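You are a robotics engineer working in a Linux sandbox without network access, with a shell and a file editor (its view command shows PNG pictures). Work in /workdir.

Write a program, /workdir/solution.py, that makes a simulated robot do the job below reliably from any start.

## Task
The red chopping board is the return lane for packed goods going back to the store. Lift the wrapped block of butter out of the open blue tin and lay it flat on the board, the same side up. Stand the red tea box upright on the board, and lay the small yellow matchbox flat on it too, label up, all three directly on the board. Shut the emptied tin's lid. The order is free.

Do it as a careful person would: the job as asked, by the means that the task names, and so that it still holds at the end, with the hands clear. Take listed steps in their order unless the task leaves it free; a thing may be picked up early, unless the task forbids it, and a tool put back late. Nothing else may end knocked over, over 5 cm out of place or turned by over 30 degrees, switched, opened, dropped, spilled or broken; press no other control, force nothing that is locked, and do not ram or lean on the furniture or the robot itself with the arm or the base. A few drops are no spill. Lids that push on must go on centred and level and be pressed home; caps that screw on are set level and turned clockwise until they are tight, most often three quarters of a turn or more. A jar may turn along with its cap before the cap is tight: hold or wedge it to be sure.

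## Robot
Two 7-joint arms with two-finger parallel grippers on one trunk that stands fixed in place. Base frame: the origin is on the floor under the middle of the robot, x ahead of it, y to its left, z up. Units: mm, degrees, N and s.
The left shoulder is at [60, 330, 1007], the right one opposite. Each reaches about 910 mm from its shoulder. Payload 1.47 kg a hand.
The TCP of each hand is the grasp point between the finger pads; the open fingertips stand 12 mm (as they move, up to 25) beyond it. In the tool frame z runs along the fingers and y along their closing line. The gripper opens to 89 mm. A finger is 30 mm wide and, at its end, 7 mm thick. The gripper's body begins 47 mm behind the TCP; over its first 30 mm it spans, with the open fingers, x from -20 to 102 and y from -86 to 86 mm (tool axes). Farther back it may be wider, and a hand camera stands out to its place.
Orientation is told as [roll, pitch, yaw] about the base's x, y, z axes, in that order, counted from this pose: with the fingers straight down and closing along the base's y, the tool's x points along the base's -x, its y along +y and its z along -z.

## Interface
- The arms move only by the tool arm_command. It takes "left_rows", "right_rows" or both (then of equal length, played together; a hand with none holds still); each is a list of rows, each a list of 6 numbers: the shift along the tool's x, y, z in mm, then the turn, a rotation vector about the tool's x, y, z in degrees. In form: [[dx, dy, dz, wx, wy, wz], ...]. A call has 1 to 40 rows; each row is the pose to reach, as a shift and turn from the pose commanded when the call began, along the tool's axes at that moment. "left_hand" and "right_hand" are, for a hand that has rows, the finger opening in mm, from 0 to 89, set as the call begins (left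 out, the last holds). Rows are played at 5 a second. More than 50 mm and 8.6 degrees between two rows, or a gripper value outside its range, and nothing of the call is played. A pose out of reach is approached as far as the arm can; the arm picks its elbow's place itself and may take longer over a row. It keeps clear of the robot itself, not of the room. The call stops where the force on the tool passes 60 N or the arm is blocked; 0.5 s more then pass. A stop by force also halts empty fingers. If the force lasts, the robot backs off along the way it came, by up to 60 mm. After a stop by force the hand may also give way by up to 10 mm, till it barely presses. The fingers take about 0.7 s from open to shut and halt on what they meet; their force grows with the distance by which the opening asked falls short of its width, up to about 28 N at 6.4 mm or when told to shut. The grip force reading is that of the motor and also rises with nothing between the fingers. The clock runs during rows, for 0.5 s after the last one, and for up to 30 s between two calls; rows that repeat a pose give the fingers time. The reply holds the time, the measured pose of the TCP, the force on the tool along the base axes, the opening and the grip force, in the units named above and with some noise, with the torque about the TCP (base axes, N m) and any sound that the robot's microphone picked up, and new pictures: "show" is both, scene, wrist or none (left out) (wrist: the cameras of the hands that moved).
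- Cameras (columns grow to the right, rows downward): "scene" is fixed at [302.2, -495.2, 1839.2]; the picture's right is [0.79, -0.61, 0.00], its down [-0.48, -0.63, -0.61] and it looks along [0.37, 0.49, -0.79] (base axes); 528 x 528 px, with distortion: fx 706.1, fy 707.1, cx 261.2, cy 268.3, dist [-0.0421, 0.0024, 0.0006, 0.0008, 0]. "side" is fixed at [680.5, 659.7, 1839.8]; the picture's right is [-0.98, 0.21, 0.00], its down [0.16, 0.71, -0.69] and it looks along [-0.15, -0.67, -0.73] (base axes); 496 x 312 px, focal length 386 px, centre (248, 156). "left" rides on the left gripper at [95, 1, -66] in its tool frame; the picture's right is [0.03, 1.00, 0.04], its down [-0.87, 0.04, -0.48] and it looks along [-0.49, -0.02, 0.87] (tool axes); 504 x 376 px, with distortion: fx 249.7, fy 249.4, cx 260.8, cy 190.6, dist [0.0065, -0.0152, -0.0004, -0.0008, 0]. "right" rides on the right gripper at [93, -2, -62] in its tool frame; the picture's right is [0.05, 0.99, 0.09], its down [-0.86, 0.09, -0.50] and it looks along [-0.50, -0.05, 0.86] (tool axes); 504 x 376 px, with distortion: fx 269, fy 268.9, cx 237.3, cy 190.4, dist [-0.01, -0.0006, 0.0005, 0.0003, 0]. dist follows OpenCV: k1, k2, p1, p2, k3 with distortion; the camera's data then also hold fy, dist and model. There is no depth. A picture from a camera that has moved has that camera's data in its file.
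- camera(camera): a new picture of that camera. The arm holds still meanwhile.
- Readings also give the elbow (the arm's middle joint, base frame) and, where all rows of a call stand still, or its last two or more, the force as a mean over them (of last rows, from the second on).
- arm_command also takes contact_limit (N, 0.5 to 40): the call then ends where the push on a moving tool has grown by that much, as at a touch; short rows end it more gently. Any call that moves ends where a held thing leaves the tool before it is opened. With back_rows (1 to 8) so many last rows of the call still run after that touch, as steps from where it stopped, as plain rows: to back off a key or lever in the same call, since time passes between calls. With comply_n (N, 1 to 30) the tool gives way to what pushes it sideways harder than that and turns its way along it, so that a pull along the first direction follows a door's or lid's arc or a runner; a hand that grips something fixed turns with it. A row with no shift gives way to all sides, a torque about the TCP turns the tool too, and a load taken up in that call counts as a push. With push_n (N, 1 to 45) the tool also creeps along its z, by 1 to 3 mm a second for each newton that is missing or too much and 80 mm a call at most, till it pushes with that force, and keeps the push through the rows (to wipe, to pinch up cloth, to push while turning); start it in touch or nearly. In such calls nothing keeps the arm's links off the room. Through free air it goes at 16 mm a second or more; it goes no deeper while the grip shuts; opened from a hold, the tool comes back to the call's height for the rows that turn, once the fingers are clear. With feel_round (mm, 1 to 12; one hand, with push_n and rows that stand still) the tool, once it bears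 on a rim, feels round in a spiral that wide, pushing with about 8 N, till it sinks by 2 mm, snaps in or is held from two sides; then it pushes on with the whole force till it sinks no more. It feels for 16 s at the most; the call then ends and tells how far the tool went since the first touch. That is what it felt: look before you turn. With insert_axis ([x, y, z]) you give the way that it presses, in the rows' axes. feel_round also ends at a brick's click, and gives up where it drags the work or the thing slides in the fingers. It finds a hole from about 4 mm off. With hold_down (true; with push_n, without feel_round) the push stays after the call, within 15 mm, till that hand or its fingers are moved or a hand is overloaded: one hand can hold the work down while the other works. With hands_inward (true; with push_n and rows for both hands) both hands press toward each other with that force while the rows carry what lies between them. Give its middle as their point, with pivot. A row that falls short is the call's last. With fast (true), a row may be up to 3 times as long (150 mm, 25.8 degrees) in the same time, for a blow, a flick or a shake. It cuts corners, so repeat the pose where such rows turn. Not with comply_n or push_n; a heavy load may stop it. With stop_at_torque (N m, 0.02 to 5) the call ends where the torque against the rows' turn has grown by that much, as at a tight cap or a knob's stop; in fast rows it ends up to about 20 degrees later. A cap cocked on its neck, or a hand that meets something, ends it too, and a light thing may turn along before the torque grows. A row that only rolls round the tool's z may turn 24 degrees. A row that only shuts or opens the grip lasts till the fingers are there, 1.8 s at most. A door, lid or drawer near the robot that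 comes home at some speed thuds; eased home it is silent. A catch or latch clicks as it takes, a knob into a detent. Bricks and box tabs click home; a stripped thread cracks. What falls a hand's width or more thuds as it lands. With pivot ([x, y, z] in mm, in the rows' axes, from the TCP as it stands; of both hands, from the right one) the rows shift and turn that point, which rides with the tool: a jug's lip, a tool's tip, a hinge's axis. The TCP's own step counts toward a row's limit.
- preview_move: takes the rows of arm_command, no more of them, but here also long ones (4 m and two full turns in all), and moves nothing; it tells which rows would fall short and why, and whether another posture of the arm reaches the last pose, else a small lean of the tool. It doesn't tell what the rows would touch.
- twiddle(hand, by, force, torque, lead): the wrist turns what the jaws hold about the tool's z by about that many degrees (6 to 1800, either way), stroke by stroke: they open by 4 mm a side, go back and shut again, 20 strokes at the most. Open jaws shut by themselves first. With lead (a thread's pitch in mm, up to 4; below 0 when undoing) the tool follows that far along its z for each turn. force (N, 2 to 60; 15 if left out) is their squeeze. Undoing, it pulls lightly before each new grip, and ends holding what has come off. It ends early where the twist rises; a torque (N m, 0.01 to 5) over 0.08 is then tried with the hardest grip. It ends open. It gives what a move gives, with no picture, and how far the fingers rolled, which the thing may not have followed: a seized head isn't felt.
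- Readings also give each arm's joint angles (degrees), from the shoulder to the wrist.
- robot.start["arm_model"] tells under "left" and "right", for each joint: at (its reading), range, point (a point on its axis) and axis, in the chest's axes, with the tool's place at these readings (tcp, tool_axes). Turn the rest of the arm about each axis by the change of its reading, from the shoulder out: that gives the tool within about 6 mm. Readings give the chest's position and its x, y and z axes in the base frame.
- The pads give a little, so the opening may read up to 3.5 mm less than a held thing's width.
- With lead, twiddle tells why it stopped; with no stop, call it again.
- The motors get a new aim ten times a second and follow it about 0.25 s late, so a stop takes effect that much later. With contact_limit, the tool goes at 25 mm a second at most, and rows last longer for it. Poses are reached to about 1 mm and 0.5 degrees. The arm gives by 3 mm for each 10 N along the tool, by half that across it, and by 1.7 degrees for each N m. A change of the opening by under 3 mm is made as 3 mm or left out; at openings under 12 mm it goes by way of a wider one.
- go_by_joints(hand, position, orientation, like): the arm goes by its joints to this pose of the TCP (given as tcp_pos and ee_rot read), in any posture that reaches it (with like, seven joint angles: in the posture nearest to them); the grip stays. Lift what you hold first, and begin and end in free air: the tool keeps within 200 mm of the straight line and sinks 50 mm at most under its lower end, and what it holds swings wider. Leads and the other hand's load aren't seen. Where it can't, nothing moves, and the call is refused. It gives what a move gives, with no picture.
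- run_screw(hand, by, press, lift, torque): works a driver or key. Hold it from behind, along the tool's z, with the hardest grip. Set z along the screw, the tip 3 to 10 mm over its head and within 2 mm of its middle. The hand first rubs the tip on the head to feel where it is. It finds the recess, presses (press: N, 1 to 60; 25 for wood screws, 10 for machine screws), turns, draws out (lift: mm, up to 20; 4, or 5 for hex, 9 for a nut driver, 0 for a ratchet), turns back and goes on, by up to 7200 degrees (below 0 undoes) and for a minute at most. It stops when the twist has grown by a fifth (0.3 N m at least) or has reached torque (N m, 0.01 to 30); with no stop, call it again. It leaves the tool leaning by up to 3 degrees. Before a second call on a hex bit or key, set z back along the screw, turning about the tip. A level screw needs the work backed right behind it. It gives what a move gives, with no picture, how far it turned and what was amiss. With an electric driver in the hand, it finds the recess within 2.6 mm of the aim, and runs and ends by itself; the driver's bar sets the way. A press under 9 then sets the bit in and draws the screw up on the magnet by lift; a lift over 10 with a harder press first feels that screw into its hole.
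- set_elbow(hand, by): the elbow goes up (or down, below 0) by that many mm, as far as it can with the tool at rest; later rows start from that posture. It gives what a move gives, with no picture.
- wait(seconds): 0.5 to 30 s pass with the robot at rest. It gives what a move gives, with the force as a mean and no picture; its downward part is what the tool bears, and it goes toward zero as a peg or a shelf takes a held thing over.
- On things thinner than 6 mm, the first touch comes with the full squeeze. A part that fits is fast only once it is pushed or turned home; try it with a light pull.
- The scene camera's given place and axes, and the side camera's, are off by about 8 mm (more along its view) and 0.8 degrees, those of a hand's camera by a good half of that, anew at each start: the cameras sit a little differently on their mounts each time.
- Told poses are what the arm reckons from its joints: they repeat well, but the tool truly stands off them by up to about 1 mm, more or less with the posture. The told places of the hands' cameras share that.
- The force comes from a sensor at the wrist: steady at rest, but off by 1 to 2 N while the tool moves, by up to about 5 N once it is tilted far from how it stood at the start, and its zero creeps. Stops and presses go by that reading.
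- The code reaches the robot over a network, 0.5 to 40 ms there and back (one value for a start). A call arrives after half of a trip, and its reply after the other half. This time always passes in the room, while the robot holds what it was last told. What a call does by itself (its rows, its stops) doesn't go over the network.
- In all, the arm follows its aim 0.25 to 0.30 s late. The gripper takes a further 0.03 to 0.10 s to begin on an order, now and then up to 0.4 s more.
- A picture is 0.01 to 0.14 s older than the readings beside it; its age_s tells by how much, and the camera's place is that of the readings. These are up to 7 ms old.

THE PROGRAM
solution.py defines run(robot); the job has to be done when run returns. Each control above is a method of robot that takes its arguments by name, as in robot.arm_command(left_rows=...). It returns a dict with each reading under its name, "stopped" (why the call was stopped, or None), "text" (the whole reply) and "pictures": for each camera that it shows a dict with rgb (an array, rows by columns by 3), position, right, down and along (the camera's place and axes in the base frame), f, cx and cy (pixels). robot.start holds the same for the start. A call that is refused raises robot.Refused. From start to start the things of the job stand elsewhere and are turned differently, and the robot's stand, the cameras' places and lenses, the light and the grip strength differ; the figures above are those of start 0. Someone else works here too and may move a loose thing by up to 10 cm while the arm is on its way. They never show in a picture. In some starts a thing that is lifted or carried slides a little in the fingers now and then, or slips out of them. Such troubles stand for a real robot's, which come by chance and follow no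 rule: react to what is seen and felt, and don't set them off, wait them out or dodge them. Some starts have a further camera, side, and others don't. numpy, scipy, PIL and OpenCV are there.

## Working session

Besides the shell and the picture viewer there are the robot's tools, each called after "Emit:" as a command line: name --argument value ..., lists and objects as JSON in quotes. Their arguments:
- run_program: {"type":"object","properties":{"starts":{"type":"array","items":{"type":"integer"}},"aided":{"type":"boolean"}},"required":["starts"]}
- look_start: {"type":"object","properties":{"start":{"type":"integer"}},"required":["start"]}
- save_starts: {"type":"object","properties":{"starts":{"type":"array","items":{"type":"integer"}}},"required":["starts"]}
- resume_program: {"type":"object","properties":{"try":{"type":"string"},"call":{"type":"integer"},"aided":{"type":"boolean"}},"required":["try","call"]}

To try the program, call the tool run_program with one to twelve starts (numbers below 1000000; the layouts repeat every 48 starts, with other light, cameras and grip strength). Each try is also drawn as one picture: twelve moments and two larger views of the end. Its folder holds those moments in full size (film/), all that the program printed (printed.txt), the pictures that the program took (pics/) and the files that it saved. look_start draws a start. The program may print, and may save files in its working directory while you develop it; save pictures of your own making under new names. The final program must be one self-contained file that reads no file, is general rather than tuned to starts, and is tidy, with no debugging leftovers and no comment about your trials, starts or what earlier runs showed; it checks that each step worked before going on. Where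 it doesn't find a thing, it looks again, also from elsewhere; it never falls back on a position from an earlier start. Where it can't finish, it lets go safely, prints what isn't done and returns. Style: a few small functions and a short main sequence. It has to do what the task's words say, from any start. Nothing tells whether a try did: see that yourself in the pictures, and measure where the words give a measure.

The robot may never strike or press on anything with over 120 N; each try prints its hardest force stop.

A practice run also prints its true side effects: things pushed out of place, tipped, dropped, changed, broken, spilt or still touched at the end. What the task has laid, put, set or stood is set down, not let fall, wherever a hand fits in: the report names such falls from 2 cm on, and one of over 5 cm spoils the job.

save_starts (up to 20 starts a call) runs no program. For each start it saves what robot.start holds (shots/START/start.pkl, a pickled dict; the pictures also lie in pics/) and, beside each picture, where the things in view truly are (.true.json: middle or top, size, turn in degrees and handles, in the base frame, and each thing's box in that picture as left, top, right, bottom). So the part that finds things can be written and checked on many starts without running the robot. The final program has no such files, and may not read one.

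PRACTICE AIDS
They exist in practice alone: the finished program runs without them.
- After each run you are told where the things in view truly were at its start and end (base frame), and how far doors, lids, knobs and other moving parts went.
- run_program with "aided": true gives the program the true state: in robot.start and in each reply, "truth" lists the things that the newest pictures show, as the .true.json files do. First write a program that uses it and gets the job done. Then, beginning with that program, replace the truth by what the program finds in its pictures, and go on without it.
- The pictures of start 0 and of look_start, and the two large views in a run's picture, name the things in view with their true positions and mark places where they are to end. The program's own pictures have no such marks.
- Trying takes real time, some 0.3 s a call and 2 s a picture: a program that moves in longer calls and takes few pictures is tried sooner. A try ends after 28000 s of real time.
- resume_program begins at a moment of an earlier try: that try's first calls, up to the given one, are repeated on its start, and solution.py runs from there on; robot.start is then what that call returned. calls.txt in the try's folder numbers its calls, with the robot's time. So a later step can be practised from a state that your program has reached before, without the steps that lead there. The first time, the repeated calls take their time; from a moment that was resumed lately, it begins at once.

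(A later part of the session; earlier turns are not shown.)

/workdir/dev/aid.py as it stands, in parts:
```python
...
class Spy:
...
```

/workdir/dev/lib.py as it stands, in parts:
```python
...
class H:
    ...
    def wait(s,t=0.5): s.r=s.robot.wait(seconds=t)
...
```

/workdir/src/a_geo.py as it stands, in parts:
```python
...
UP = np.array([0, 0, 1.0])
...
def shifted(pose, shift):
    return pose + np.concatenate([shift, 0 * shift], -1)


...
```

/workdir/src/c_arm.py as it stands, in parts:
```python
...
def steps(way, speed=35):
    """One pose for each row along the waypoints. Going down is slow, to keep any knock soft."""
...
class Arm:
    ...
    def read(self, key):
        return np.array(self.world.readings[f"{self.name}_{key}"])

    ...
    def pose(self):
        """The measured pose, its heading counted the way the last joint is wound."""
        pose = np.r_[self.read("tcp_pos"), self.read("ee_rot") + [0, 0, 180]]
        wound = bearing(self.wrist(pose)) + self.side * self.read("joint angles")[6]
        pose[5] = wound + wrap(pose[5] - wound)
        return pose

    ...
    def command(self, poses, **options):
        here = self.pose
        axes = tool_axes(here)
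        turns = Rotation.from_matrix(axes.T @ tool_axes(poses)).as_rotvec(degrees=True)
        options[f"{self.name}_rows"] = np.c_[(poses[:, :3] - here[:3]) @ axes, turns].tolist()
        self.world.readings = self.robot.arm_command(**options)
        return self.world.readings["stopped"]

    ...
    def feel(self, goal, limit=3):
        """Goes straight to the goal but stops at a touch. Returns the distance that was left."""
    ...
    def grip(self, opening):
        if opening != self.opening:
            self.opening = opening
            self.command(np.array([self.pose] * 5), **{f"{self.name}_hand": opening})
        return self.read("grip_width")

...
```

```bash
cd /workdir && cat src/a_geo.py src/c_arm.py dev/aid.py > solution.py && cat >> solution.py <<'E'
class W: pass
def run(robot):
    robot=Spy(robot); w=W(); w.robot=robot; w.readings=robot.wait(seconds=0.5); a=Arm(w,'right'); p=a.pose
    R=lambda:'%.1f/%.1f/%.1f'%(a.read('grip_width'),a.read('gripper_force'),a.read('ft_force')[2])
    print(R(),p)
    for g in (50,50,50,50):
        a.grip(g); o=[R()]
        for k in range(3): w.readings=robot.wait(seconds=2); o.append(R())
        o.append('up')
        for k in range(4):
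            st=a.command(steps([a.pose,shifted(a.pose,UP*20)],8)); o.append(R()+('!' if st else ''))
        robot.camera(camera=a.name); print(g,*o,'%.0f'%(robot.K['butter']['centre'][2]-a.pose[2]),robot.K['butter']['tilt'])
        a.feel(p); a.grip(68); a.feel(p)
E
```

```text
(no output)
```

Emit:
resume_program --try "runs/028_start27" --call 27 --aided true

```text
start 27: the program ran to its end; ended at 136 s after 51 calls; force stops 0; side effects: biscuit tin was pushed out of place; picture: runs/030_start27/film.png
truly, at the start (base frame, mm): butter middle [690.0, -121.0, 931.0], turned 39.0 degrees; chopping board middle [752.0, 185.0, 915.0], turned -174.0 degrees; tea box middle [522.0, 140.0, 969.0], turned -116.0 degrees; matchbox middle [562.0, 398.0, 917.0], turned 54.0 degrees; pantry tin lid middle [769.0, -101.0, 1074.0], turned to 102.7 degrees (shut 0.0, open 105.0)
truly, at the end (base frame, mm): butter middle [618.0, -136.0, 931.0], turned 50.0 degrees; chopping board middle [752.0, 185.0, 915.0], turned -174.0 degrees; tea box middle [522.0, 140.0, 969.0], turned -116.0 degrees; matchbox middle [562.0, 398.0, 917.0], turned 54.0 degrees; pantry tin lid middle [699.0, -120.0, 1074.0], turned to 103.2 degrees (shut 0.0, open 105.0); pantry tin middle [619.0, -138.0, 959.0], turned -77.0 degrees; thermos flask middle [856.0, -250.0, 1046.0], turned -148.0 degrees; mate cup middle [510.0, 532.0, 956.0], turned -149.0 degrees; matchbox tray middle [562.0, 398.0, 914.0], slid to 0.0 (shut 0.0, open 38.0); biscuit pack middle [629.0, -167.0, 618.0], turned -95.0 degrees; lid middle [856.0, -250.0, 1191.0], turned -148.0 degrees; straw tin middle [977.0, -133.0, 1009.0], turned -168.0 degrees; glass bowl middle [959.0, 47.0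, 959.0], turned -107.0 degrees; bag tub middle [674.0, -213.0, 599.0], turned -85.0 degrees; straw tin lid middle [977.0, -133.0, 1115.0], turned -168.0 degrees; storage jar middle [825.0, -483.0, 983.0], turned -50.0 degrees
truly, parts that move: pantry tin lid turns from 0 (shut) to 105 (open) degrees: 102.7 at the start, 102.7 to 103.2 on the way, 103.2 at the end; matchbox tray slides from 0 (shut) to 38 (open) mm: 0 at the start, 0 to 0 on the way, 0 at the end
68.0/0.1/-0.1 [ 618.7 -137.3  950.     0.1   -0.3 -130.2]
50 52.5/6.6/0.5 52.5/6.4/0.3 52.5/6.0/0.3 52.5/6.7/0.4 up 52.0/5.8/-3.9 52.0/5.5/-3.6 52.0/6.4/-3.6 52.0/6.2/-4.2 -20 0
50 52.5/6.3/1.4 52.5/6.2/1.5 52.5/6.1/1.5 52.5/6.0/1.5 up 52.0/5.6/-3.8 49.9/0.0/-0.5! 49.9/0.1/-0.2 49.9/0.1/-0.3 -100 0
50 52.5/5.7/1.0 52.5/5.8/1.1 52.5/6.5/1.2 52.5/5.8/1.1 up 52.5/5.5/-3.4 52.5/6.0/-3.7 52.5/6.0/-3.8 52.5/5.6/-3.7 -20 0
50 52.5/5.6/0.5 52.5/5.6/0.5 52.5/5.8/0.5 52.5/6.2/0.5 up 52.5/5.0/-3.5 52.5/5.4/-3.7 52.5/5.7/-3.7 52.5/5.4/-3.8 -20 0
```

```bash
cd /workdir && ls && ls src dev runs && wc -l src/* && cat src/a_geo.py
```

```text
dev
pics
runs
shots
solution.py
src
start0
dev:
a.png
aid.py
aided.sh
cam.py
e1.py
e2.py
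e3.py
e4.py
e5.py
e6.py
e7.py
e8.py
e9.py
g1.py
g2.py
g3.py
g4.py
lib.py
logs.py
m0.png
m1.png
m2.png
mont.py
off.py
out.sh
show.py
src_old1
stats.py
sub.py
t1.py
t2.py
t3.py
t4.py
t5.py
truth.py
w0.py

runs:
003_start0
004_start0
005_start0
006_start20
006_start3
007_start20
007_start3
008_start31
009_start11
010_start25
011_start25
012_start0
012_start10
012_start23
012_start27
013_start10
013_start11
014_start10
014_start11
015_start10
015_start11
016_start11
016_start14
016_start19
016_start20
016_start27
016_start3
016_start34
016_start8
017_start27
018_start0
019_start0
020_start0
021_start0
022_start0
023_start0
024_start1
024_start10
024_start11
024_start19
024_start2
024_start31
025_start1
026_start1
027_start1
028_start20
028_start25
028_start27
029_start0
030_start27

src:
a_geo.py
c_arm.py
d_carry.py
e_tin.py
f_butter.py
g_main.py
  203 src/a_geo.py
  144 src/c_arm.py
  107 src/d_carry.py
  110 src/e_tin.py
  166 src/f_butter.py
   82 src/g_main.py
  812 total
"""Lays the butter, the tea box and the matchbox on the chopping board and shuts the tin.

Things are boxes of known size, found by fitting their outlines to pictures. A pose of a hand is
[x, y, z, roll, pitch, heading]: the heading points to the side that carries the camera, and with a
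positive pitch the fingers point that way too. Units are mm, degrees and N.
"""
from contextlib import suppress
from dataclasses import dataclass, replace
from functools import lru_cache
from itertools import product

import cv2
import numpy as np
from scipy.spatial.transform import Rotation

SIZES = {"board": (240, 360, 12), "tin": (130, 150, 100), "tea box": (140, 70, 120),
         "matchbox": (55, 38, 16), "butter": (100, 55, 36), "cup": (86, 86, 95)}
GRIPS = {"tea box": 67, "matchbox": 35, "butter": 49}  # openings that hold without crushing
LOOSE = {"tea box": 89, "matchbox": 60, "butter": 76}  # openings that pass round the thing
LANES = {"tea box": 120, "matchbox": -5, "butter": -95}  # along the board, away from the tin
WALL, FLOOR = 3, 4  # thickness of the tin's walls and of its bottom
SHELF = 420  # free height under the shelf
OPEN = 89
LIFT = 45  # how high things are carried
UP = np.array([0, 0, 1.0])
CORNERS = np.array(list(product((-0.5, 0.5), repeat=3)))
EDGES = np.array([(i, i + bit) for bit in (4, 2, 1) for i in range(8) if not i & bit])
rng = np.random.default_rng(0)


class Trouble(Exception):
    """A step did not go as planned."""


# ---------------------------------------------------------------- geometry

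def wrap(angle, period=360):
    return (angle + period / 2) % period - period / 2


def direction(angle):
    angle = np.radians(angle)
    return np.stack([np.cos(angle), np.sin(angle), 0 * angle], -1)


def bearing(vector):
    return np.degrees(np.arctan2(vector[..., 1], vector[..., 0]))


def rotation(roll, pitch, yaw):
    angles = np.stack(np.broadcast_arrays(roll, pitch, yaw), -1).astype(float)
    turn = Rotation.from_euler("xyz", angles.reshape(-1, 3), degrees=True)
    return turn.as_matrix().reshape(angles.shape + (3,))


def tool_axes(pose):
    return rotation(-pose[..., 3], -pose[..., 4], pose[..., 5]) * [1, -1, -1]


def make_pose(position, roll, pitch, heading):
    return np.stack(np.broadcast_arrays(*np.moveaxis(position, -1, 0), roll, pitch, heading), -1)


def shifted(pose, shift):
    return pose + np.concatenate([shift, 0 * shift], -1)


def backed(pose, distance):
    """The pose drawn back along the fingers."""
    return shifted(pose, -distance * tool_axes(pose)[..., 2])


def from_above(poses, height):
    """Ways that come straight down to the poses."""
    return np.stack([shifted(poses, UP * height), poses], -2)


def grid(*values):
    return np.array(list(product(*values)), float).T


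def trace(points, spacing):
    """Points along a polyline, at most that far apart."""
    points = np.array(points, float)
    return np.concatenate([np.linspace(a, b, int(np.linalg.norm(b - a) / spacing) + 2)
                           for a, b in zip(points, points[1:])])


@dataclass
class Box:
    """A box, or an array of boxes. Pitch raises its -x end; a hollow one has only side walls."""
    centre: np.ndarray
    yaw: float
    size: tuple
    pitch: float = 0
    hollow: bool = False

    @property
    def axes(self):
        return rotation(0, self.pitch, self.yaw)

    @property
    def top(self):
        return self.centre[..., 2] + self.size[2] / 2

    def point(self, x, y, z=0):
        local = np.stack(np.broadcast_arrays(x, y, z), -1)
        return self.centre + (self.axes @ local[..., None])[..., 0]

    def local(self, points):
        return (points - self.centre) @ self.axes

    def pick(self, index):
        return replace(self, centre=self.centre[index], yaw=self.yaw[index])

    def corners(self):
        return self.centre[..., None, :] + (CORNERS * self.size) @ self.axes.swapaxes(-1, -2)

    def edge_points(self):
        ends = self.corners()[..., EDGES, :]
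        points = np.linspace(ends[..., 0, :], ends[..., 1, :], 7, axis=-2)
        return points.reshape(points.shape[:-3] + (-1, 3))

    def distance(self, points):
        x, y, z = np.moveaxis(np.abs(self.local(points)) - np.divide(self.size, 2), -1, 0)
        side = np.maximum(x, y)
        if self.hollow:
            side = np.maximum(side, 0.7 * (x + y) + 4)  # the corners are rounded
            side = np.abs(side + WALL / 2) - WALL / 2
        return np.maximum(side, z)


def lid_point(tin, angle, radius, above):
    """A point at that radius from the hinge and that far above the outside of the lid."""
    hinge = Box(tin.point(tin.size[0] / 2, 0, tin.size[2] / 2 + 2), tin.yaw, (0, 0, 0), angle)
    return hinge.point(-radius, 0, above + 2)


def lid_box(tin, angle):
    return Box(lid_point(tin, angle, tin.size[0] / 2, -2), tin.yaw, (*tin.size[:2], 4), angle)


def linkage(opening):
    """Angle of the finger links, and how far the fingertips stand beyond the TCP."""
    swing = np.arcsin((opening / 2 - 9) / 55)
    return swing, 55 * np.cos(swing) - 30


@lru_cache(None)
def hand_shape(opening):
    """Points on the edges of the fingers, palm, camera and wrist, in tool axes."""
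    swing, tip = linkage(opening)
    y = opening / 2
    knuckle = (7, 35 + 54 * np.sin(swing + 0.41), 54 * np.cos(swing + 0.41) - 91)
    both_sides = [
        trace([(15, 13, -76), (15.5, y, tip - 45), (15.5, y, tip), (0, y, tip), (0, y + 7, tip),
               (15.5, y + 7, tip), (15.5, y + 7, tip - 10), (15.5, y + 11.5, tip - 14),
               (15.5, y + 11.5, tip - 42), (13, y + 33, tip - 61), knuckle, (7, 45, -97)], 5),
        trace([(20, 0, -47), (20, 50, -47), (0, 50, -47)], 6),
        trace([(20, 50, -47), (28, 50, -100), (27, 27, -150)], 20),
        trace([(45, 0, -150), (45, 0, -290), (32, 32, -290), (32, 32, -150), (0, 45, -150),
               (0, 45, -290)], 50)]
    one_side = [trace([(35, 14, -100), (68, 14, -74), (89, 14, -63), (105, 14, -85), (35, 14, -125)], 12),
                trace([(-33, 15, -78), (-57, 15, -78), (-57, 15, -115)], 15)]
    half = np.concatenate(both_sides + [part * [-1, 1, 1] for part in both_sides] + one_side)
    return np.unique(np.concatenate([half, half * [1, -1, 1]]), axis=0)


def clearance(poses, shape, obstacles):
    """For each pose, the least distance from a shape in tool axes to the obstacles."""
    points = poses[..., None, :3] + shape @ tool_axes(poses).swapaxes(-1, -2)
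    return np.min([box.distance(points).min(-1) for box in obstacles], axis=0)


def is_clear(ways, shape, obstacles, margin):
    """For each way (an array of poses), whether the shape keeps that margin at all its poses."""
    clear = np.ones(len(ways), bool)
    for points in (shape[::11], shape):
        if clear.any():
            clear[clear] = clearance(ways[clear], points, obstacles).min(1) > margin
    return clear


def tips_at(point, roll, pitch, heading, opening):
    """The pose that puts the point midway between the fingertips there."""
    return backed(make_pose(point, roll, pitch, heading), linkage(opening)[1])


def carried(poses, box, goals):
    """The poses that stand to the goals as the given ones stand to the box."""
    position = goals.point(*np.moveaxis(box.local(poses[..., :3]), -1, 0))
    return make_pose(position, poses[..., 3], poses[..., 4], poses[..., 5] + goals.yaw - box.yaw)


def room(boxes, obstacles):
    points = boxes.edge_points()
    return np.min([box.distance(points).min(-1) for box in obstacles], axis=0)


def inset(boxes, frame):
    """How far the boxes lie within the sides of the frame."""
    return (np.divide(frame.size, 2) - abs(frame.local(boxes.corners())))[..., :2].min((-1, -2))
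```

```bash
cd /workdir && cat src/c_arm.py src/d_carry.py
```

```text
# ---------------------------------------------------------------- arms

def steps(way, speed=35):
    """One pose for each row along the waypoints. Going down is slow, to keep any knock soft."""
    poses = []
    for a, b in zip(way, way[1:]):
        count = max(np.linalg.norm((b - a)[:3]) / speed, (a[2] - b[2]) / 9, abs(b - a)[3:].sum() / 7)
        poses.extend(np.linspace(a, b, int(count) + 2)[1:])
    return np.array(poses)


class Arm:
    def __init__(self, world, name):
        self.world, self.robot, self.name = world, world.robot, name
        self.side = 1 if name == "left" else -1
        self.shoulder = np.array([60, 330 * self.side, 1007])
        self.opening = OPEN
        self.load = None  # points on the held thing, in tool axes
        self.camera_shift = np.zeros(3)

    def read(self, key):
        return np.array(self.world.readings[f"{self.name}_{key}"])

    @property
    def pose(self):
        """The measured pose, its heading counted the way the last joint is wound."""
        pose = np.r_[self.read("tcp_pos"), self.read("ee_rot") + [0, 0, 180]]
        wound = bearing(self.wrist(pose)) + self.side * self.read("joint angles")[6]
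        pose[5] = wound + wrap(pose[5] - wound)
        return pose

    def wrist(self, poses):
        return backed(poses, 247)[..., :3] - self.shoulder

    def unwound(self, ways):
        """The same ways with headings that begin within the range of the last joint."""
        first = ways[..., :1, :]
        twist = first[..., 5] - bearing(self.wrist(first))
        return ways + (wrap(twist) - twist)[..., None] * np.eye(6)[5]

    def slack(self, poses):
        """How far (mm or degrees) the poses lie within the arm's limits."""
        wrist = self.wrist(poses)
        along = (wrist * tool_axes(poses)[..., 2]).sum(-1)
        across = np.sqrt((wrist ** 2).sum(-1) - along ** 2) - 76
        return np.min([642 - np.hypot(along, across), np.hypot(wrist[..., 0], wrist[..., 1]) - 150,
                       178 - abs(poses[..., 5] - bearing(wrist))], axis=0)

    def clear_ways(self, ways, opening, obstacles, margin, cost=0):
        """Yields cost, index and poses of the ways that are in reach and clear, the cheapest first."""
        ways = self.unwound(ways)
        slack = self.slack(ways).min(1)
        cost = cost - np.minimum(slack, 30)
        order = np.flatnonzero(slack > 0)[np.argsort(cost[slack > 0])]
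        for batch in np.array_split(order, len(order) // 100 + 1):
            for index in batch[is_clear(ways[batch], hand_shape(opening), obstacles, margin)]:
                if is_clear(steps(ways[index], 10)[None], hand_shape(opening), obstacles, margin):
                    yield cost[index], index, ways[index]

    def best_way(self, *arguments):
        for found in self.clear_ways(*arguments):
            return found
        raise Trouble(f"the {self.name} hand has no room or reach")

    def command(self, poses, **options):
        here = self.pose
        axes = tool_axes(here)
        turns = Rotation.from_matrix(axes.T @ tool_axes(poses)).as_rotvec(degrees=True)
        options[f"{self.name}_rows"] = np.c_[(poses[:, :3] - here[:3]) @ axes, turns].tolist()
        self.world.readings = self.robot.arm_command(**options)
        return self.world.readings["stopped"]

    def move(self, *way, speed=35):
        """Goes through the waypoints, and raises Trouble if the hand does not get there."""
        poses = steps([self.pose, *way], speed)
        for first in range(0, len(poses), 24):
            part = poses[first:first + 24]
            stopped = self.command(part)
            miss = self.pose - part[-1]
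            if stopped or np.linalg.norm(miss[:3]) > 10 or abs(wrap(miss[3:])).max() > 5:
                raise Trouble(stopped or f"the {self.name} hand did not reach its pose")

    def feel(self, goal, limit=3):
        """Goes straight to the goal but stops at a touch. Returns the distance that was left."""
        for _ in range(6):
            here = self.pose
            poses = steps([here, goal], 5)
            stopped = self.command(poses[:40], contact_limit=limit)
            if np.linalg.norm((self.pose - here)[:3]) < 1.5 if stopped else len(poses) <= 40:
                break
        return np.linalg.norm((self.pose - goal)[:3])

    def grip(self, opening):
        if opening != self.opening:
            self.opening = opening
            self.command(np.array([self.pose] * 5), **{f"{self.name}_hand": opening})
        return self.read("grip_width")

    def rise(self, height):
        self.move(shifted(self.pose, UP * height), speed=15)

    def travel(self, goal, obstacles, opening=None):
        """Goes to the goal by the shortest of many ways that is in reach and clear of the obstacles."""
        start, goal = ends = np.r_[[self.pose], self.unwound(goal[None])]
        shape = hand_shape(self.opening)
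        shape = shape if self.load is None else np.r_[shape, self.load]
        obstacles = obstacles + [arm.body() for arm in self.world.arms if arm is not self]
        margins = np.minimum((20, 8), clearance(ends, shape, obstacles).min() - 1)
        slack = min(0, self.slack(ends).min() - 1)
        detour = rng.uniform(0, 0.5, (600, 2, 1)) * (ends[::-1] - ends)
        detour[..., :3] += rng.uniform([-220, -180, 0], [60, 180, 260], (600, 2, 3))
        detour[::2, :, 2] = 0
        vias = ends + np.linspace(0, 1, 600)[:, None, None] * detour
        floor = self.world.counter + 190 * (self.load is None and np.linalg.norm((goal - start)[:2]) > 120)
        vias[::3, :, 2] = np.maximum(vias[::3, :, 2], floor)
        ways = np.array([[start, *pair, goal] for pair in vias])
        lengths = np.linalg.norm(np.diff(ways[..., :3], axis=1) * [1, 1, 4], axis=2).sum(1)
        for margin, way in product(margins, ways[np.lexsort((lengths, vias[..., 2].min(1) < floor))]):
            poses = steps(way, 15)
            if self.slack(poses).min() > slack and is_clear(poses[None], shape, obstacles, margin):
                self.move(*way[1:], speed=35 if self.load is None else 20)
                return self.grip(self.opening if opening is None else opening)
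        raise Trouble(f"no clear way for the {self.name} hand")

    def park(self):
        goal = np.array([430, 350 * self.side, 1215, 0, 45, -15 * self.side])
        if np.linalg.norm(self.pose - goal) > 10:
            self.travel(goal, self.world.obstacles(), OPEN)

    def take_over(self):
        """Sends the other hand out of the way."""
        for arm in self.world.arms:
            if arm is not self:
                arm.park()

    def body(self):
        """A box round the hand, for the other arm to keep clear of."""
        pose = self.pose
        return Box(pose[:3] + tool_axes(pose) @ [25, 0, -135], pose[5], (170, 180, 330), -pose[4])

    def look(self):
        return View(self.robot.camera(camera=self.name)["pictures"][self.name], self)


# ---------------------------------------------------------------- carrying

def free_spots(world, name, halt_cost):
    """Places for a thing and their costs: on the board, or before it as a halt on the way there."""
    board, size = world.things["board"], SIZES[name]
    x, y, turn = grid(range(-190, 21, 15), range(-150, 151, 15), range(0, 360, 15))
    spots = Box(board.point(x, y, (size[2] - board.size[2]) / 2), board.yaw + turn, size)
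    margin = inset(spots, board)
    on_board = margin > 18
    beside = board.local(spots.corners())[..., 0].max(1) < -board.size[0] / 2 - 15
    spots.centre[on_board, 2] += board.size[2]
    space = room(spots, world.obstacles(name, "counter", "board"))
    astray = abs(y + LANES[name] * np.sign(board.local(world.things["tin"].centre)[1]))
    cost = np.where(on_board, astray + 0.2 * abs(x + 40) + np.maximum(30 - margin, 0), halt_cost + 0.1 * astray)
    usable = (on_board | beside) & (space > 25)
    return spots.pick(usable), (cost - 0.5 * np.minimum(space, 90))[usable]


def set_down_way(world, arm, name, hold, spots, costs):
    """Cost, place and way for setting down the thing, when it is held at that pose."""
    poses = carried(hold, world.things[name], spots)
    aslant = abs(np.sin(np.radians(spots.yaw - bearing(spots.centre - arm.shoulder))))
    ways = np.stack([shifted(poses, UP * (LIFT - 12)), poses, backed(poses, 75)], 1)
    cost, index, way = arm.best_way(ways, LOOSE[name], world.obstacles(name, "counter", "board"), 11, costs + 15 * aslant)
    return cost, spots.pick(index), way


def choose_grasp(world, name, halt_cost):
    """The arm and the way to take a thing by its long sides that lead to the best place for it."""
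    box, spots, options = world.things[name], free_spots(world, name, halt_cost), []
    pitch, flip = grid((0, 15, 30, 45), (0, 180))
    half, (cos, sin, _) = box.size[2] / 2, direction(pitch).T
    height = np.maximum(half - 42 * cos, 3 - half) + 15.5 * sin
    holds = tips_at(box.point(np.where(flip, -10, 10) * sin, 0, height), 0, pitch, box.yaw + flip, box.size[1])
    ways = np.stack([backed(holds, 72 + half / 2), holds, shifted(holds, UP * LIFT)], 1)
    for arm in world.arms:
        for cost, index, way in arm.clear_ways(ways, LOOSE[name], world.obstacles(name, "counter", "board"), 8, abs(pitch - 20) / 2):
            with suppress(Trouble):
                options.append((cost + set_down_way(world, arm, name, way[1], *spots)[0], arm, way))
    if not options:
        raise Trouble(f"no hand has room or reach to carry the {name}")
    return min(options, key=lambda option: option[0])[1:]


def close_on(world, arm, name):
    """Closes the fingers on a thing, which lines it up with them."""
    box, pose = world.things[name], arm.pose
    width = arm.grip(GRIPS[name])
    axes = tool_axes(pose)
    centre = box.centre - axes[:, 1] * ((box.centre - pose[:3]) @ axes[:, 1])
    world.things[name] = Box(centre, box.yaw + wrap(pose[5] - box.yaw, 180), box.size)
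    arm.load = (world.things[name].edge_points() - pose[:3]) @ axes
    if not -5 < width - box.size[1] < 4 or arm.read("gripper_force") < 5:
        raise Trouble(f"the fingers did not close on the {name}")
    return pose


def pick_up(world, name, halt_cost):
    """Takes a thing from the counter or the board. Returns the arm and the pose of its hold."""
    for _ in range(4):
        arm, way = choose_grasp(world, name, halt_cost)
        box = world.things[name]
        arm.take_over()
        arm.travel(way[0], world.obstacles(), OPEN)
        if world.update(name, arm) < 25:
            way = carried(way, box, world.things[name])
            arm.move(way[0])
            arm.grip(LOOSE[name])
            if arm.feel(way[1]) < 4 and world.update(name, arm) < 12:
                hold = close_on(world, arm, name)
                arm.rise(LIFT)
                return arm, hold
            arm.move(way[0], speed=15)
            world.update(name, arm)
    raise Trouble(f"the fingers did not get round the {name}")


def put_down(world, arm, name, hold, halt_cost):
    """Sets the held thing down until it touches, lets go and looks where it stands."""
    for _ in range(3):
        _, spot, way = set_down_way(world, arm, name, hold, *free_spots(world, name, halt_cost))
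        arm.travel(way[0], world.obstacles(name))
        if world.update("board", arm) < 25:
            break
    if arm.feel(shifted(way[1], -20 * UP)) < 2:
        raise Trouble(f"the {name} did not touch down")
    arm.load = None
    arm.grip(LOOSE[name])
    world.things[name] = spot
    arm.move(backed(arm.pose, 75), speed=15)
    arm.grip(OPEN)
    world.update(name, arm)


def on_board(world, name):
    return inset(world.things[name], world.things["board"]) > 5


def bring_to_board(world, name):
    for halt_cost in (70, 500, 500):
        if not on_board(world, name):
            arm, hold = lift_butter(world) if name == "butter" and butter_in_tin(world) else pick_up(world, name, halt_cost)
            put_down(world, arm, name, hold, halt_cost)
    if not on_board(world, name):
        raise Trouble(f"the {name} did not get onto the board")
```

```bash
cd /workdir && cat src/e_tin.py src/f_butter.py src/g_main.py
```

```text
# ---------------------------------------------------------------- the tin

def tin_arm(world):
    arm = min(world.arms, key=lambda arm: np.linalg.norm(world.things["tin"].centre - arm.shoulder))
    arm.take_over()
    return arm


def inspect_tin(world, arm):
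    """Looks straight down at the tin, and updates it, its lid and what lies in it."""
    for _ in range(3):
        tin = world.things["tin"]
        arm.travel(make_pose(tin.point(-70, 0, 120), 0, 30, tin.yaw), world.obstacles(), OPEN)
        if world.update("tin", arm) < 25:
            if butter_in_tin(world):
                world.update("butter", arm)
            return world.things["tin"]
    raise Trouble("the tin does not stay in its place")


def move_tin(world, shift):
    for name in ["lid", "tin"] + ["butter"] * butter_in_tin(world):
        world.things[name] = replace(world.things[name], centre=world.things[name].centre + shift)


def pull_needed(world, arm):
    """How far the tin has to come forward to be clear of the shelf and in reach of an upright hand."""
    centre = world.things["tin"].centre
    return max(np.linalg.norm((centre - arm.shoulder)[:2]) - 605, 75 - world.fixtures["shelf"].distance(centre + 600 * UP))


def pull_tin(world, arm):
    """Pinches a side wall and draws the tin forward."""
    tin, length = world.things["tin"], pull_needed(world, arm)
    side, x, pitch, turn = grid((-1, 1), (-25, -10, 5), (25, 35, 45), (0, -15, 15, -30, 30))
    pinch = make_pose(tin.point(x, side * (tin.size[1] - WALL) / 2, tin.size[2] / 2 - 3), 0, pitch, tin.yaw)
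    pulls = -length * direction(tin.yaw + turn)
    space = room(Box(tin.centre + pulls, tin.yaw, tin.size), world.obstacles("counter", "tin", "lid", "butter"))
    cost = abs(turn) / 3 + abs(x + 10) / 5 - 5 * np.minimum(space, 15)
    _, index, way = arm.best_way(from_above(pinch, 55), 30, world.obstacles(), 4, cost)
    if space[index] < 0:
        raise Trouble("there is no room before the tin")
    arm.travel(way[0], world.obstacles(), 30)
    if arm.feel(way[1]) > 4 or world.update("tin", arm) > 12:
        raise Trouble("the hand did not get over the tin's wall")
    arm.grip(0)
    world.tin_home = world.tin_home or tin
    arm.move(shifted(arm.pose, pulls[index]), speed=8)
    move_tin(world, pulls[index])
    arm.grip(30)
    arm.rise(55)


def sweep_lid(world, arm, angles, radii, heights):
    """Leads the outer fingertip of a hand that leans over the tin along the lid's arc."""
    tin = world.things["tin"]
    tips = np.array([lid_point(tin, *place) for place in zip(angles, radii, heights)])
    ways = []
    for side in (1, -1):
        poses = tips_at(tips + 35 * side * direction(tin.yaw + 90), 35 * side, 0, tin.yaw + 90 * side, 60)
        poses = shifted(poses, -30 * side * tool_axes(poses)[..., 1])
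        ways.append([backed(poses[0], 50), *poses])
    way = arm.best_way(np.array(ways), 60, world.obstacles("tin", "lid", "butter"), 10)[2]
    arm.travel(way[0], world.obstacles(), 60)
    if arm.feel(way[1]) > 5:
        raise Trouble("the hand met the edge of the lid")
    arm.move(*way[2:], speed=8)
    world.things["lid"] = lid_box(tin, angles[-1])


def open_lid(world, arm):
    sweep_lid(world, arm, (world.things["lid"].pitch, 101), (105, 105), (-25, -10))
    arm.move(backed(arm.pose, 50))


def shut_lid(world):
    arm = tin_arm(world)
    for _ in range(3):
        inspect_tin(world, arm)
        angle = world.things["lid"].pitch
        if angle < 2:
            return
        angles = np.linspace(angle, 0, 8)
        sweep_lid(world, arm, angles, 110 + 0.08 * angles, 10 + 0.2 * angles)
        arm.feel(shifted(arm.pose, -25 * UP), limit=10)
        arm.rise(60)
    raise Trouble("the lid does not stay shut")


def push_tin_back(world):
    """Pushes the tin back to where it stood, with both fingers on its front."""
    arm = tin_arm(world)
    for _ in range(3):
        tin, home = inspect_tin(world, arm), world.tin_home
        if home is None or np.linalg.norm(tin.centre - home.centre) < 25:
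            return
        pitch = np.array([35, 25, 15])
        touch = tips_at(tin.point(-tin.size[0] / 2 - 13, 0, -10), 0, pitch, tin.yaw, OPEN)
        before = shifted(touch, -15 * direction(tin.yaw))
        ways = np.stack([shifted(before, 90 * UP), before, touch, carried(touch, tin, home)], 1)
        way = arm.best_way(ways, OPEN, world.obstacles("tin", "lid", "butter"), 5, -pitch)[2]
        arm.travel(way[0], world.obstacles())
        if arm.feel(way[1]) > 5:
            raise Trouble("the hand met something before the tin")
        arm.move(*way[2:], speed=6)
        move_tin(world, home.centre - tin.centre)
        arm.move(backed(arm.pose, 60))
    raise Trouble("the tin did not go back to its place")


# ---------------------------------------------------------------- the butter in the tin
# The hand fits round the butter only when it lies near the middle of the tin, along a diagonal.
# A place of the butter is (x, y, turn in radians) in the axes of the tin.

def butter_in_tin(world):
    return bool(abs(world.things["tin"].local(world.things["butter"].centre))[:2].max() < 70)


def awkwardness(places, across=12, turn=26):
    """Below 1 where the fingertips just get round the butter."""
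    offset = ((places[..., 0] + 1j * places[..., 1]) / np.exp(1j * places[..., 2])).imag
    return np.hypot(offset / across, (abs(wrap(np.degrees(places[..., 2]), 180)) - 38) / turn)


def jam(places):
    """How far the butter would reach into a wall."""
    cos, sin = abs(np.cos(places[..., 2])), abs(np.sin(places[..., 2]))
    extent = np.stack([cos, sin], -1) * SIZES["butter"][0] + np.stack([sin, cos], -1) * SIZES["butter"][1]
    return (abs(places[..., :2]) + (extent - SIZES["tin"][:2]) / 2 + WALL).max(-1)


def depths(places, points):
    """The points (complex) in the axes of the butter, and how deep they lie under its ends and sides."""
    local = (points - (places[..., 0] + 1j * places[..., 1])[..., None]) / np.exp(1j * places[..., 2:])
    return local, np.stack([SIZES["butter"][0] / 2 - abs(local.real), SIZES["butter"][1] / 2 - abs(local.imag)])


def slide(places, points, step, friction=0.5, gyration=54):
    """Where the butter gets to when fingertip points that have taken a small step push it aside."""
    local, depth = depths(places, points)
    each, deepest = np.arange(len(places)), depth.min(0).argmax(1)
    lever, depth, turn = local[each, deepest], depth[:, each, deepest], np.exp(1j * places[:, 2])
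    normal = 1e-9 - np.where(depth[0] < depth[1], np.sign(lever.real), 1j * np.sign(lever.imag))
    depth, lever, drag = np.maximum(depth.min(0), 0), lever / normal / gyration, (step / turn / normal).imag
    a, b = -lever.imag, lever.real
    rub = ((1 + a * a) * drag - a * b * depth) / np.maximum((1 + b * b) * depth - a * b * drag, 1e-6)
    rub = np.clip(rub, -friction, friction)
    push = depth / np.maximum(1 + a * (a + b * rub), 0.5)
    shift = push * (1 + 1j * rub) * normal * turn
    return places + np.stack([shift.real, shift.imag, push * (a + b * rub) / gyration], -1)


def strokes(world, arm):
    """Yields openings and ways for strokes just under the butter's top that touch nothing else.

    The fingers are either shut, or one of them stays outside the wall.
    """
    tin, obstacles = world.things["tin"], world.obstacles("butter", "counter")
    height = world.things["butter"].top - tin.centre[2] - 7
    for (opening, lean, side), heading in product(((0, 30, 0), (46, 18, 1), (46, 18, -1)), range(0, 360, 10)):
        x, y, roll = rng.uniform(-1, 1, (3, 700)) * [[55], [65], [lean]]
        poses = tips_at(tin.point(x, y, height), roll, 0, tin.yaw + heading, opening)
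        ways = arm.unwound(from_above(shifted(poses, side * (opening / 2 + 3.5) * tool_axes(poses)[..., 1]), 85))
        ways = ways[(arm.slack(ways).min(1) > 3) & is_clear(ways[:, 1:], hand_shape(opening), [tin], 3)]
        poses = ways[is_clear(ways, hand_shape(opening), obstacles, 3), 1]
        if len(poses) > 1:
            ways = poses[rng.integers(len(poses), size=(1000, 2))]
            length = np.linalg.norm(ways[:, 1] - ways[:, 0], axis=1)
            ways = ways[(length > 12) & (length < 65)][:120]
            yield from ((opening, way) for way in ways[is_clear(ways.mean(1)[:, None], hand_shape(opening), [tin], 3)])


def plan_push(place, tips, ahead):
    """Awkwardness to be reached, stroke and share of it, looking that many further strokes ahead."""
    gap = -depths(place, tips[:, 0])[1].min(0).max(1)
    chosen = np.flatnonzero((gap > 3) & (gap < 25))
    start, travel = tips[chosen, 0], tips[chosen, 1] - tips[chosen, 0]
    places, shares = [np.tile(place, (len(chosen), 1))], np.linspace(0.05, 1, 20)
    for share in shares:
        places.append(slide(places[-1], start + share * travel, travel.mean(1) / len(shares)))
    places = np.stack(places[1:], 1)
    stroke, step = np.nonzero((np.maximum.accumulate(jam(places), 1) < max(1, jam(place)))
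                              & (abs((places - place) / [5, 5, 0.07]).max(-1) > 1))
    places = places[stroke, step]
    if len(places) == 0:
        return np.inf, None, None
    costs = awkwardness(places)
    if ahead and costs.min() > 0.6:
        order = np.argsort(awkwardness(places, 25, 20) + np.maximum(places[:, 0] - 8, 0) / 25)
        distinct = np.unique(np.round((places[order] - place) / [12, 12, 0.17]), axis=0, return_index=True)[1]
        for index in order[np.sort(distinct)[:12]]:
            costs[index] = min(costs[index], max(plan_push(places[index], tips, ahead - 1)[0], 0.4) + 0.15)
    best = costs.argmin()
    return costs[best], chosen[stroke[best]], shares[step[best]]


def push_butter(world, arm):
    tin, butter = world.things["tin"], world.things["butter"]
    found = list(strokes(world, arm))
    if not found:
        raise Trouble("no finger gets down beside the butter")
    openings, ways = map(np.array, zip(*found))
    x, y, side = grid((-15.5, -5, 5, 15.5), (0, 7), (1, -1))
    ends = np.stack(np.broadcast_arrays(x, side * (openings[:, None] / 2 + y), linkage(openings[:, None])[1] - 3), -1)
    tips = tin.local(ways[..., None, :3] + ends[:, None] @ tool_axes(ways).swapaxes(-1, -2)) @ [1, 1j, 0]
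    _, index, share = plan_push(np.r_[tin.local(butter.centre)[:2], np.radians(butter.yaw - tin.yaw)], tips, 1)
    if index is None:
        raise Trouble("no finger gets down beside the butter")
    start, end = ways[index]
    arm.travel(shifted(start, UP * 85), world.obstacles(), int(openings[index]))
    if arm.feel(start) < 3:
        arm.move(start + share * (end - start), speed=3)
        arm.move(arm.pose + min(1, 2 / np.linalg.norm((end - start)[:2])) * (start - end))
    arm.rise(85)


def butter_holds(world, depth, opening, along, across, twist):
    """Ways down round the butter, their costs, and where closing the fingers would put the butter."""
    tin, butter = world.things["tin"], world.things["butter"]
    x, y, twist, flip = grid(along, across, twist, (0, 180))
    holds = tips_at(butter.point(x, y, butter.size[2] / 2 - depth), 0, 0, butter.yaw + flip + twist, opening)
    held = Box(butter.point(x, y) - x[:, None] * direction(butter.yaw + twist), butter.yaw + twist, butter.size)
    fits = inset(held, tin) > WALL - 1
    return from_above(holds[fits], 75 + depth), (abs(x) + abs(y) + abs(twist) / 3)[fits], held.pick(fits)


def centre_butter(world, arm):
    """Nips the top of the butter and turns it to a diagonal. Tells whether the fingers had room."""
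    tin, butter = world.things["tin"], world.things["butter"]
    goal = Box(np.r_[tin.centre[:2], butter.centre[2]], butter.yaw, butter.size)
    turn = wrap(butter.yaw - tin.yaw, 180)
    goal.yaw += np.copysign(39, turn) - turn
    for opening in (66, 74, 82):
        ways, costs, held = butter_holds(world, 7, opening, range(-20, 21, 4), range(-10, 11, 2), range(-30, 31, 5))
        for _, index, way in arm.clear_ways(ways, opening, world.obstacles(), 2.5, costs):
            end = carried(way[1], held.pick(index), goal)
            if clearance(end, hand_shape(66), world.obstacles("butter")) > 2.5 and arm.slack(end) > 0:
                arm.travel(way[0], world.obstacles(), opening)
                if arm.feel(way[1]) < 3:
                    arm.grip(GRIPS["butter"])
                    arm.move(shifted(way[1], 2 * UP), shifted(end, 2 * UP), end, speed=4)
                    arm.grip(66)
                arm.rise(85)
                return True
    return False


def grasp_butter(world, arm):
    """Takes a deep hold on the butter if there is room for one, and returns its pose."""
    for depth, opening in ((18, 68), (15, 66)):
        ways, costs, held = butter_holds(world, depth, opening, range(-9, 10, 3), range(-4, 5, 2), range(-12, 13, 3))
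        for _, index, way in arm.clear_ways(ways, opening, world.obstacles(), 2.5, costs):
            if inset(held.pick(index), world.things["tin"]) > WALL + 2:
                arm.travel(way[0], world.obstacles(), opening)
                if arm.feel(way[1]) > 4:
                    raise Trouble("the hand met something on its way to the butter")
                return close_on(world, arm, "butter")


def lift_butter(world):
    """Makes room round the butter and lifts it out of the tin. Returns the arm and the pose of its hold."""
    arm = tin_arm(world)
    for _ in range(16):
        inspect_tin(world, arm)
        if pull_needed(world, arm) > 20:
            pull_tin(world, arm)
        elif world.things["lid"].pitch < 96:
            open_lid(world, arm)
        elif (hold := grasp_butter(world, arm)) is not None:
            arm.rise(world.things["tin"].size[2] + 15)
            return arm, hold
        elif not centre_butter(world, arm):
            push_butter(world, arm)
    raise Trouble("the fingers find no room round the butter")


# ---------------------------------------------------------------- the job

def touch_board(world):
    """Finds the height of the counter by touching the board."""
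    board = world.things["board"]
    y, turn = grid(range(-120, 121, 20), range(-60, 61, 20))
    ways = from_above(tips_at(board.point(-65, y, 6), 0, 35, board.yaw + turn, OPEN), 70)
    options = []
    for arm in world.arms:
        with suppress(Trouble):
            cost, _, way = arm.best_way(ways, OPEN, world.obstacles("board", "counter"), 35, abs(y) / 20 + abs(turn) / 5)
            options.append((cost, arm, way))
    if not options:
        raise Trouble("no hand reaches the board")
    _, arm, way = min(options, key=lambda option: option[0])
    arm.travel(way[0], world.obstacles(), OPEN)
    if not 1 < arm.feel(shifted(way[1], -25 * UP), limit=4) < 55:
        raise Trouble("the hand did not find the top of the board")
    lowest = (arm.pose[2] + hand_shape(OPEN) @ tool_axes(arm.pose)[2]).min()
    world.set_counter(lowest + 1 - board.size[2])
    arm.rise(70)
    world.update("board", arm)


def clear_hands(world):
    """Sets down whatever is held, lets go and parks both hands."""
    for arm in world.arms:
        with suppress(Trouble, world.robot.Refused):
            if arm.read("gripper_force") > 5:
                if arm.load is not None:
                    arm.feel(shifted(arm.pose, -200 * UP))
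                arm.grip(min(OPEN, int(arm.read("grip_width")) + 16))
            arm.load = None
            if arm.pose[2] < world.counter + 160:
                arm.rise(min(100, world.counter + 165 - arm.pose[2]))
        with suppress(Trouble, world.robot.Refused):
            arm.park()


def attempt(world, step, *arguments):
    """Does a step; after trouble it clears the hands, looks round and tries again."""
    for _ in range(4):
        try:
            step(world, *arguments)
            return True
        except (Trouble, world.robot.Refused) as trouble:
            print(f"{step.__name__}: {trouble}")
            clear_hands(world)
            with suppress(Trouble):
                world.survey()
    return False


def left_undone(world):
    undone = [f"the {name} is not on the board" for name in GRIPS if not on_board(world, name)]
    if world.things["lid"].pitch > 2:
        undone.append("the lid is not shut")
    if world.tin_home and np.linalg.norm(world.things["tin"].centre - world.tin_home.centre) > 40:
        undone.append("the tin is not back in its place")
    return undone


def run(robot):
    world = World(robot)
    clear_hands(world)
    if not (attempt(world, World.survey) and attempt(world, touch_board)):
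        print("Nothing is done: the things were not found.")
        return
    for _ in range(2):
        for name in ("tea box", "matchbox", "butter"):
            attempt(world, bring_to_board, name)
        if not butter_in_tin(world):
            attempt(world, shut_lid)
        attempt(world, push_tin_back)
        clear_hands(world)
        attempt(world, World.survey)
        if not left_undone(world):
            print("Done.")
            return
    print("Not done:", "; ".join(left_undone(world)))
```

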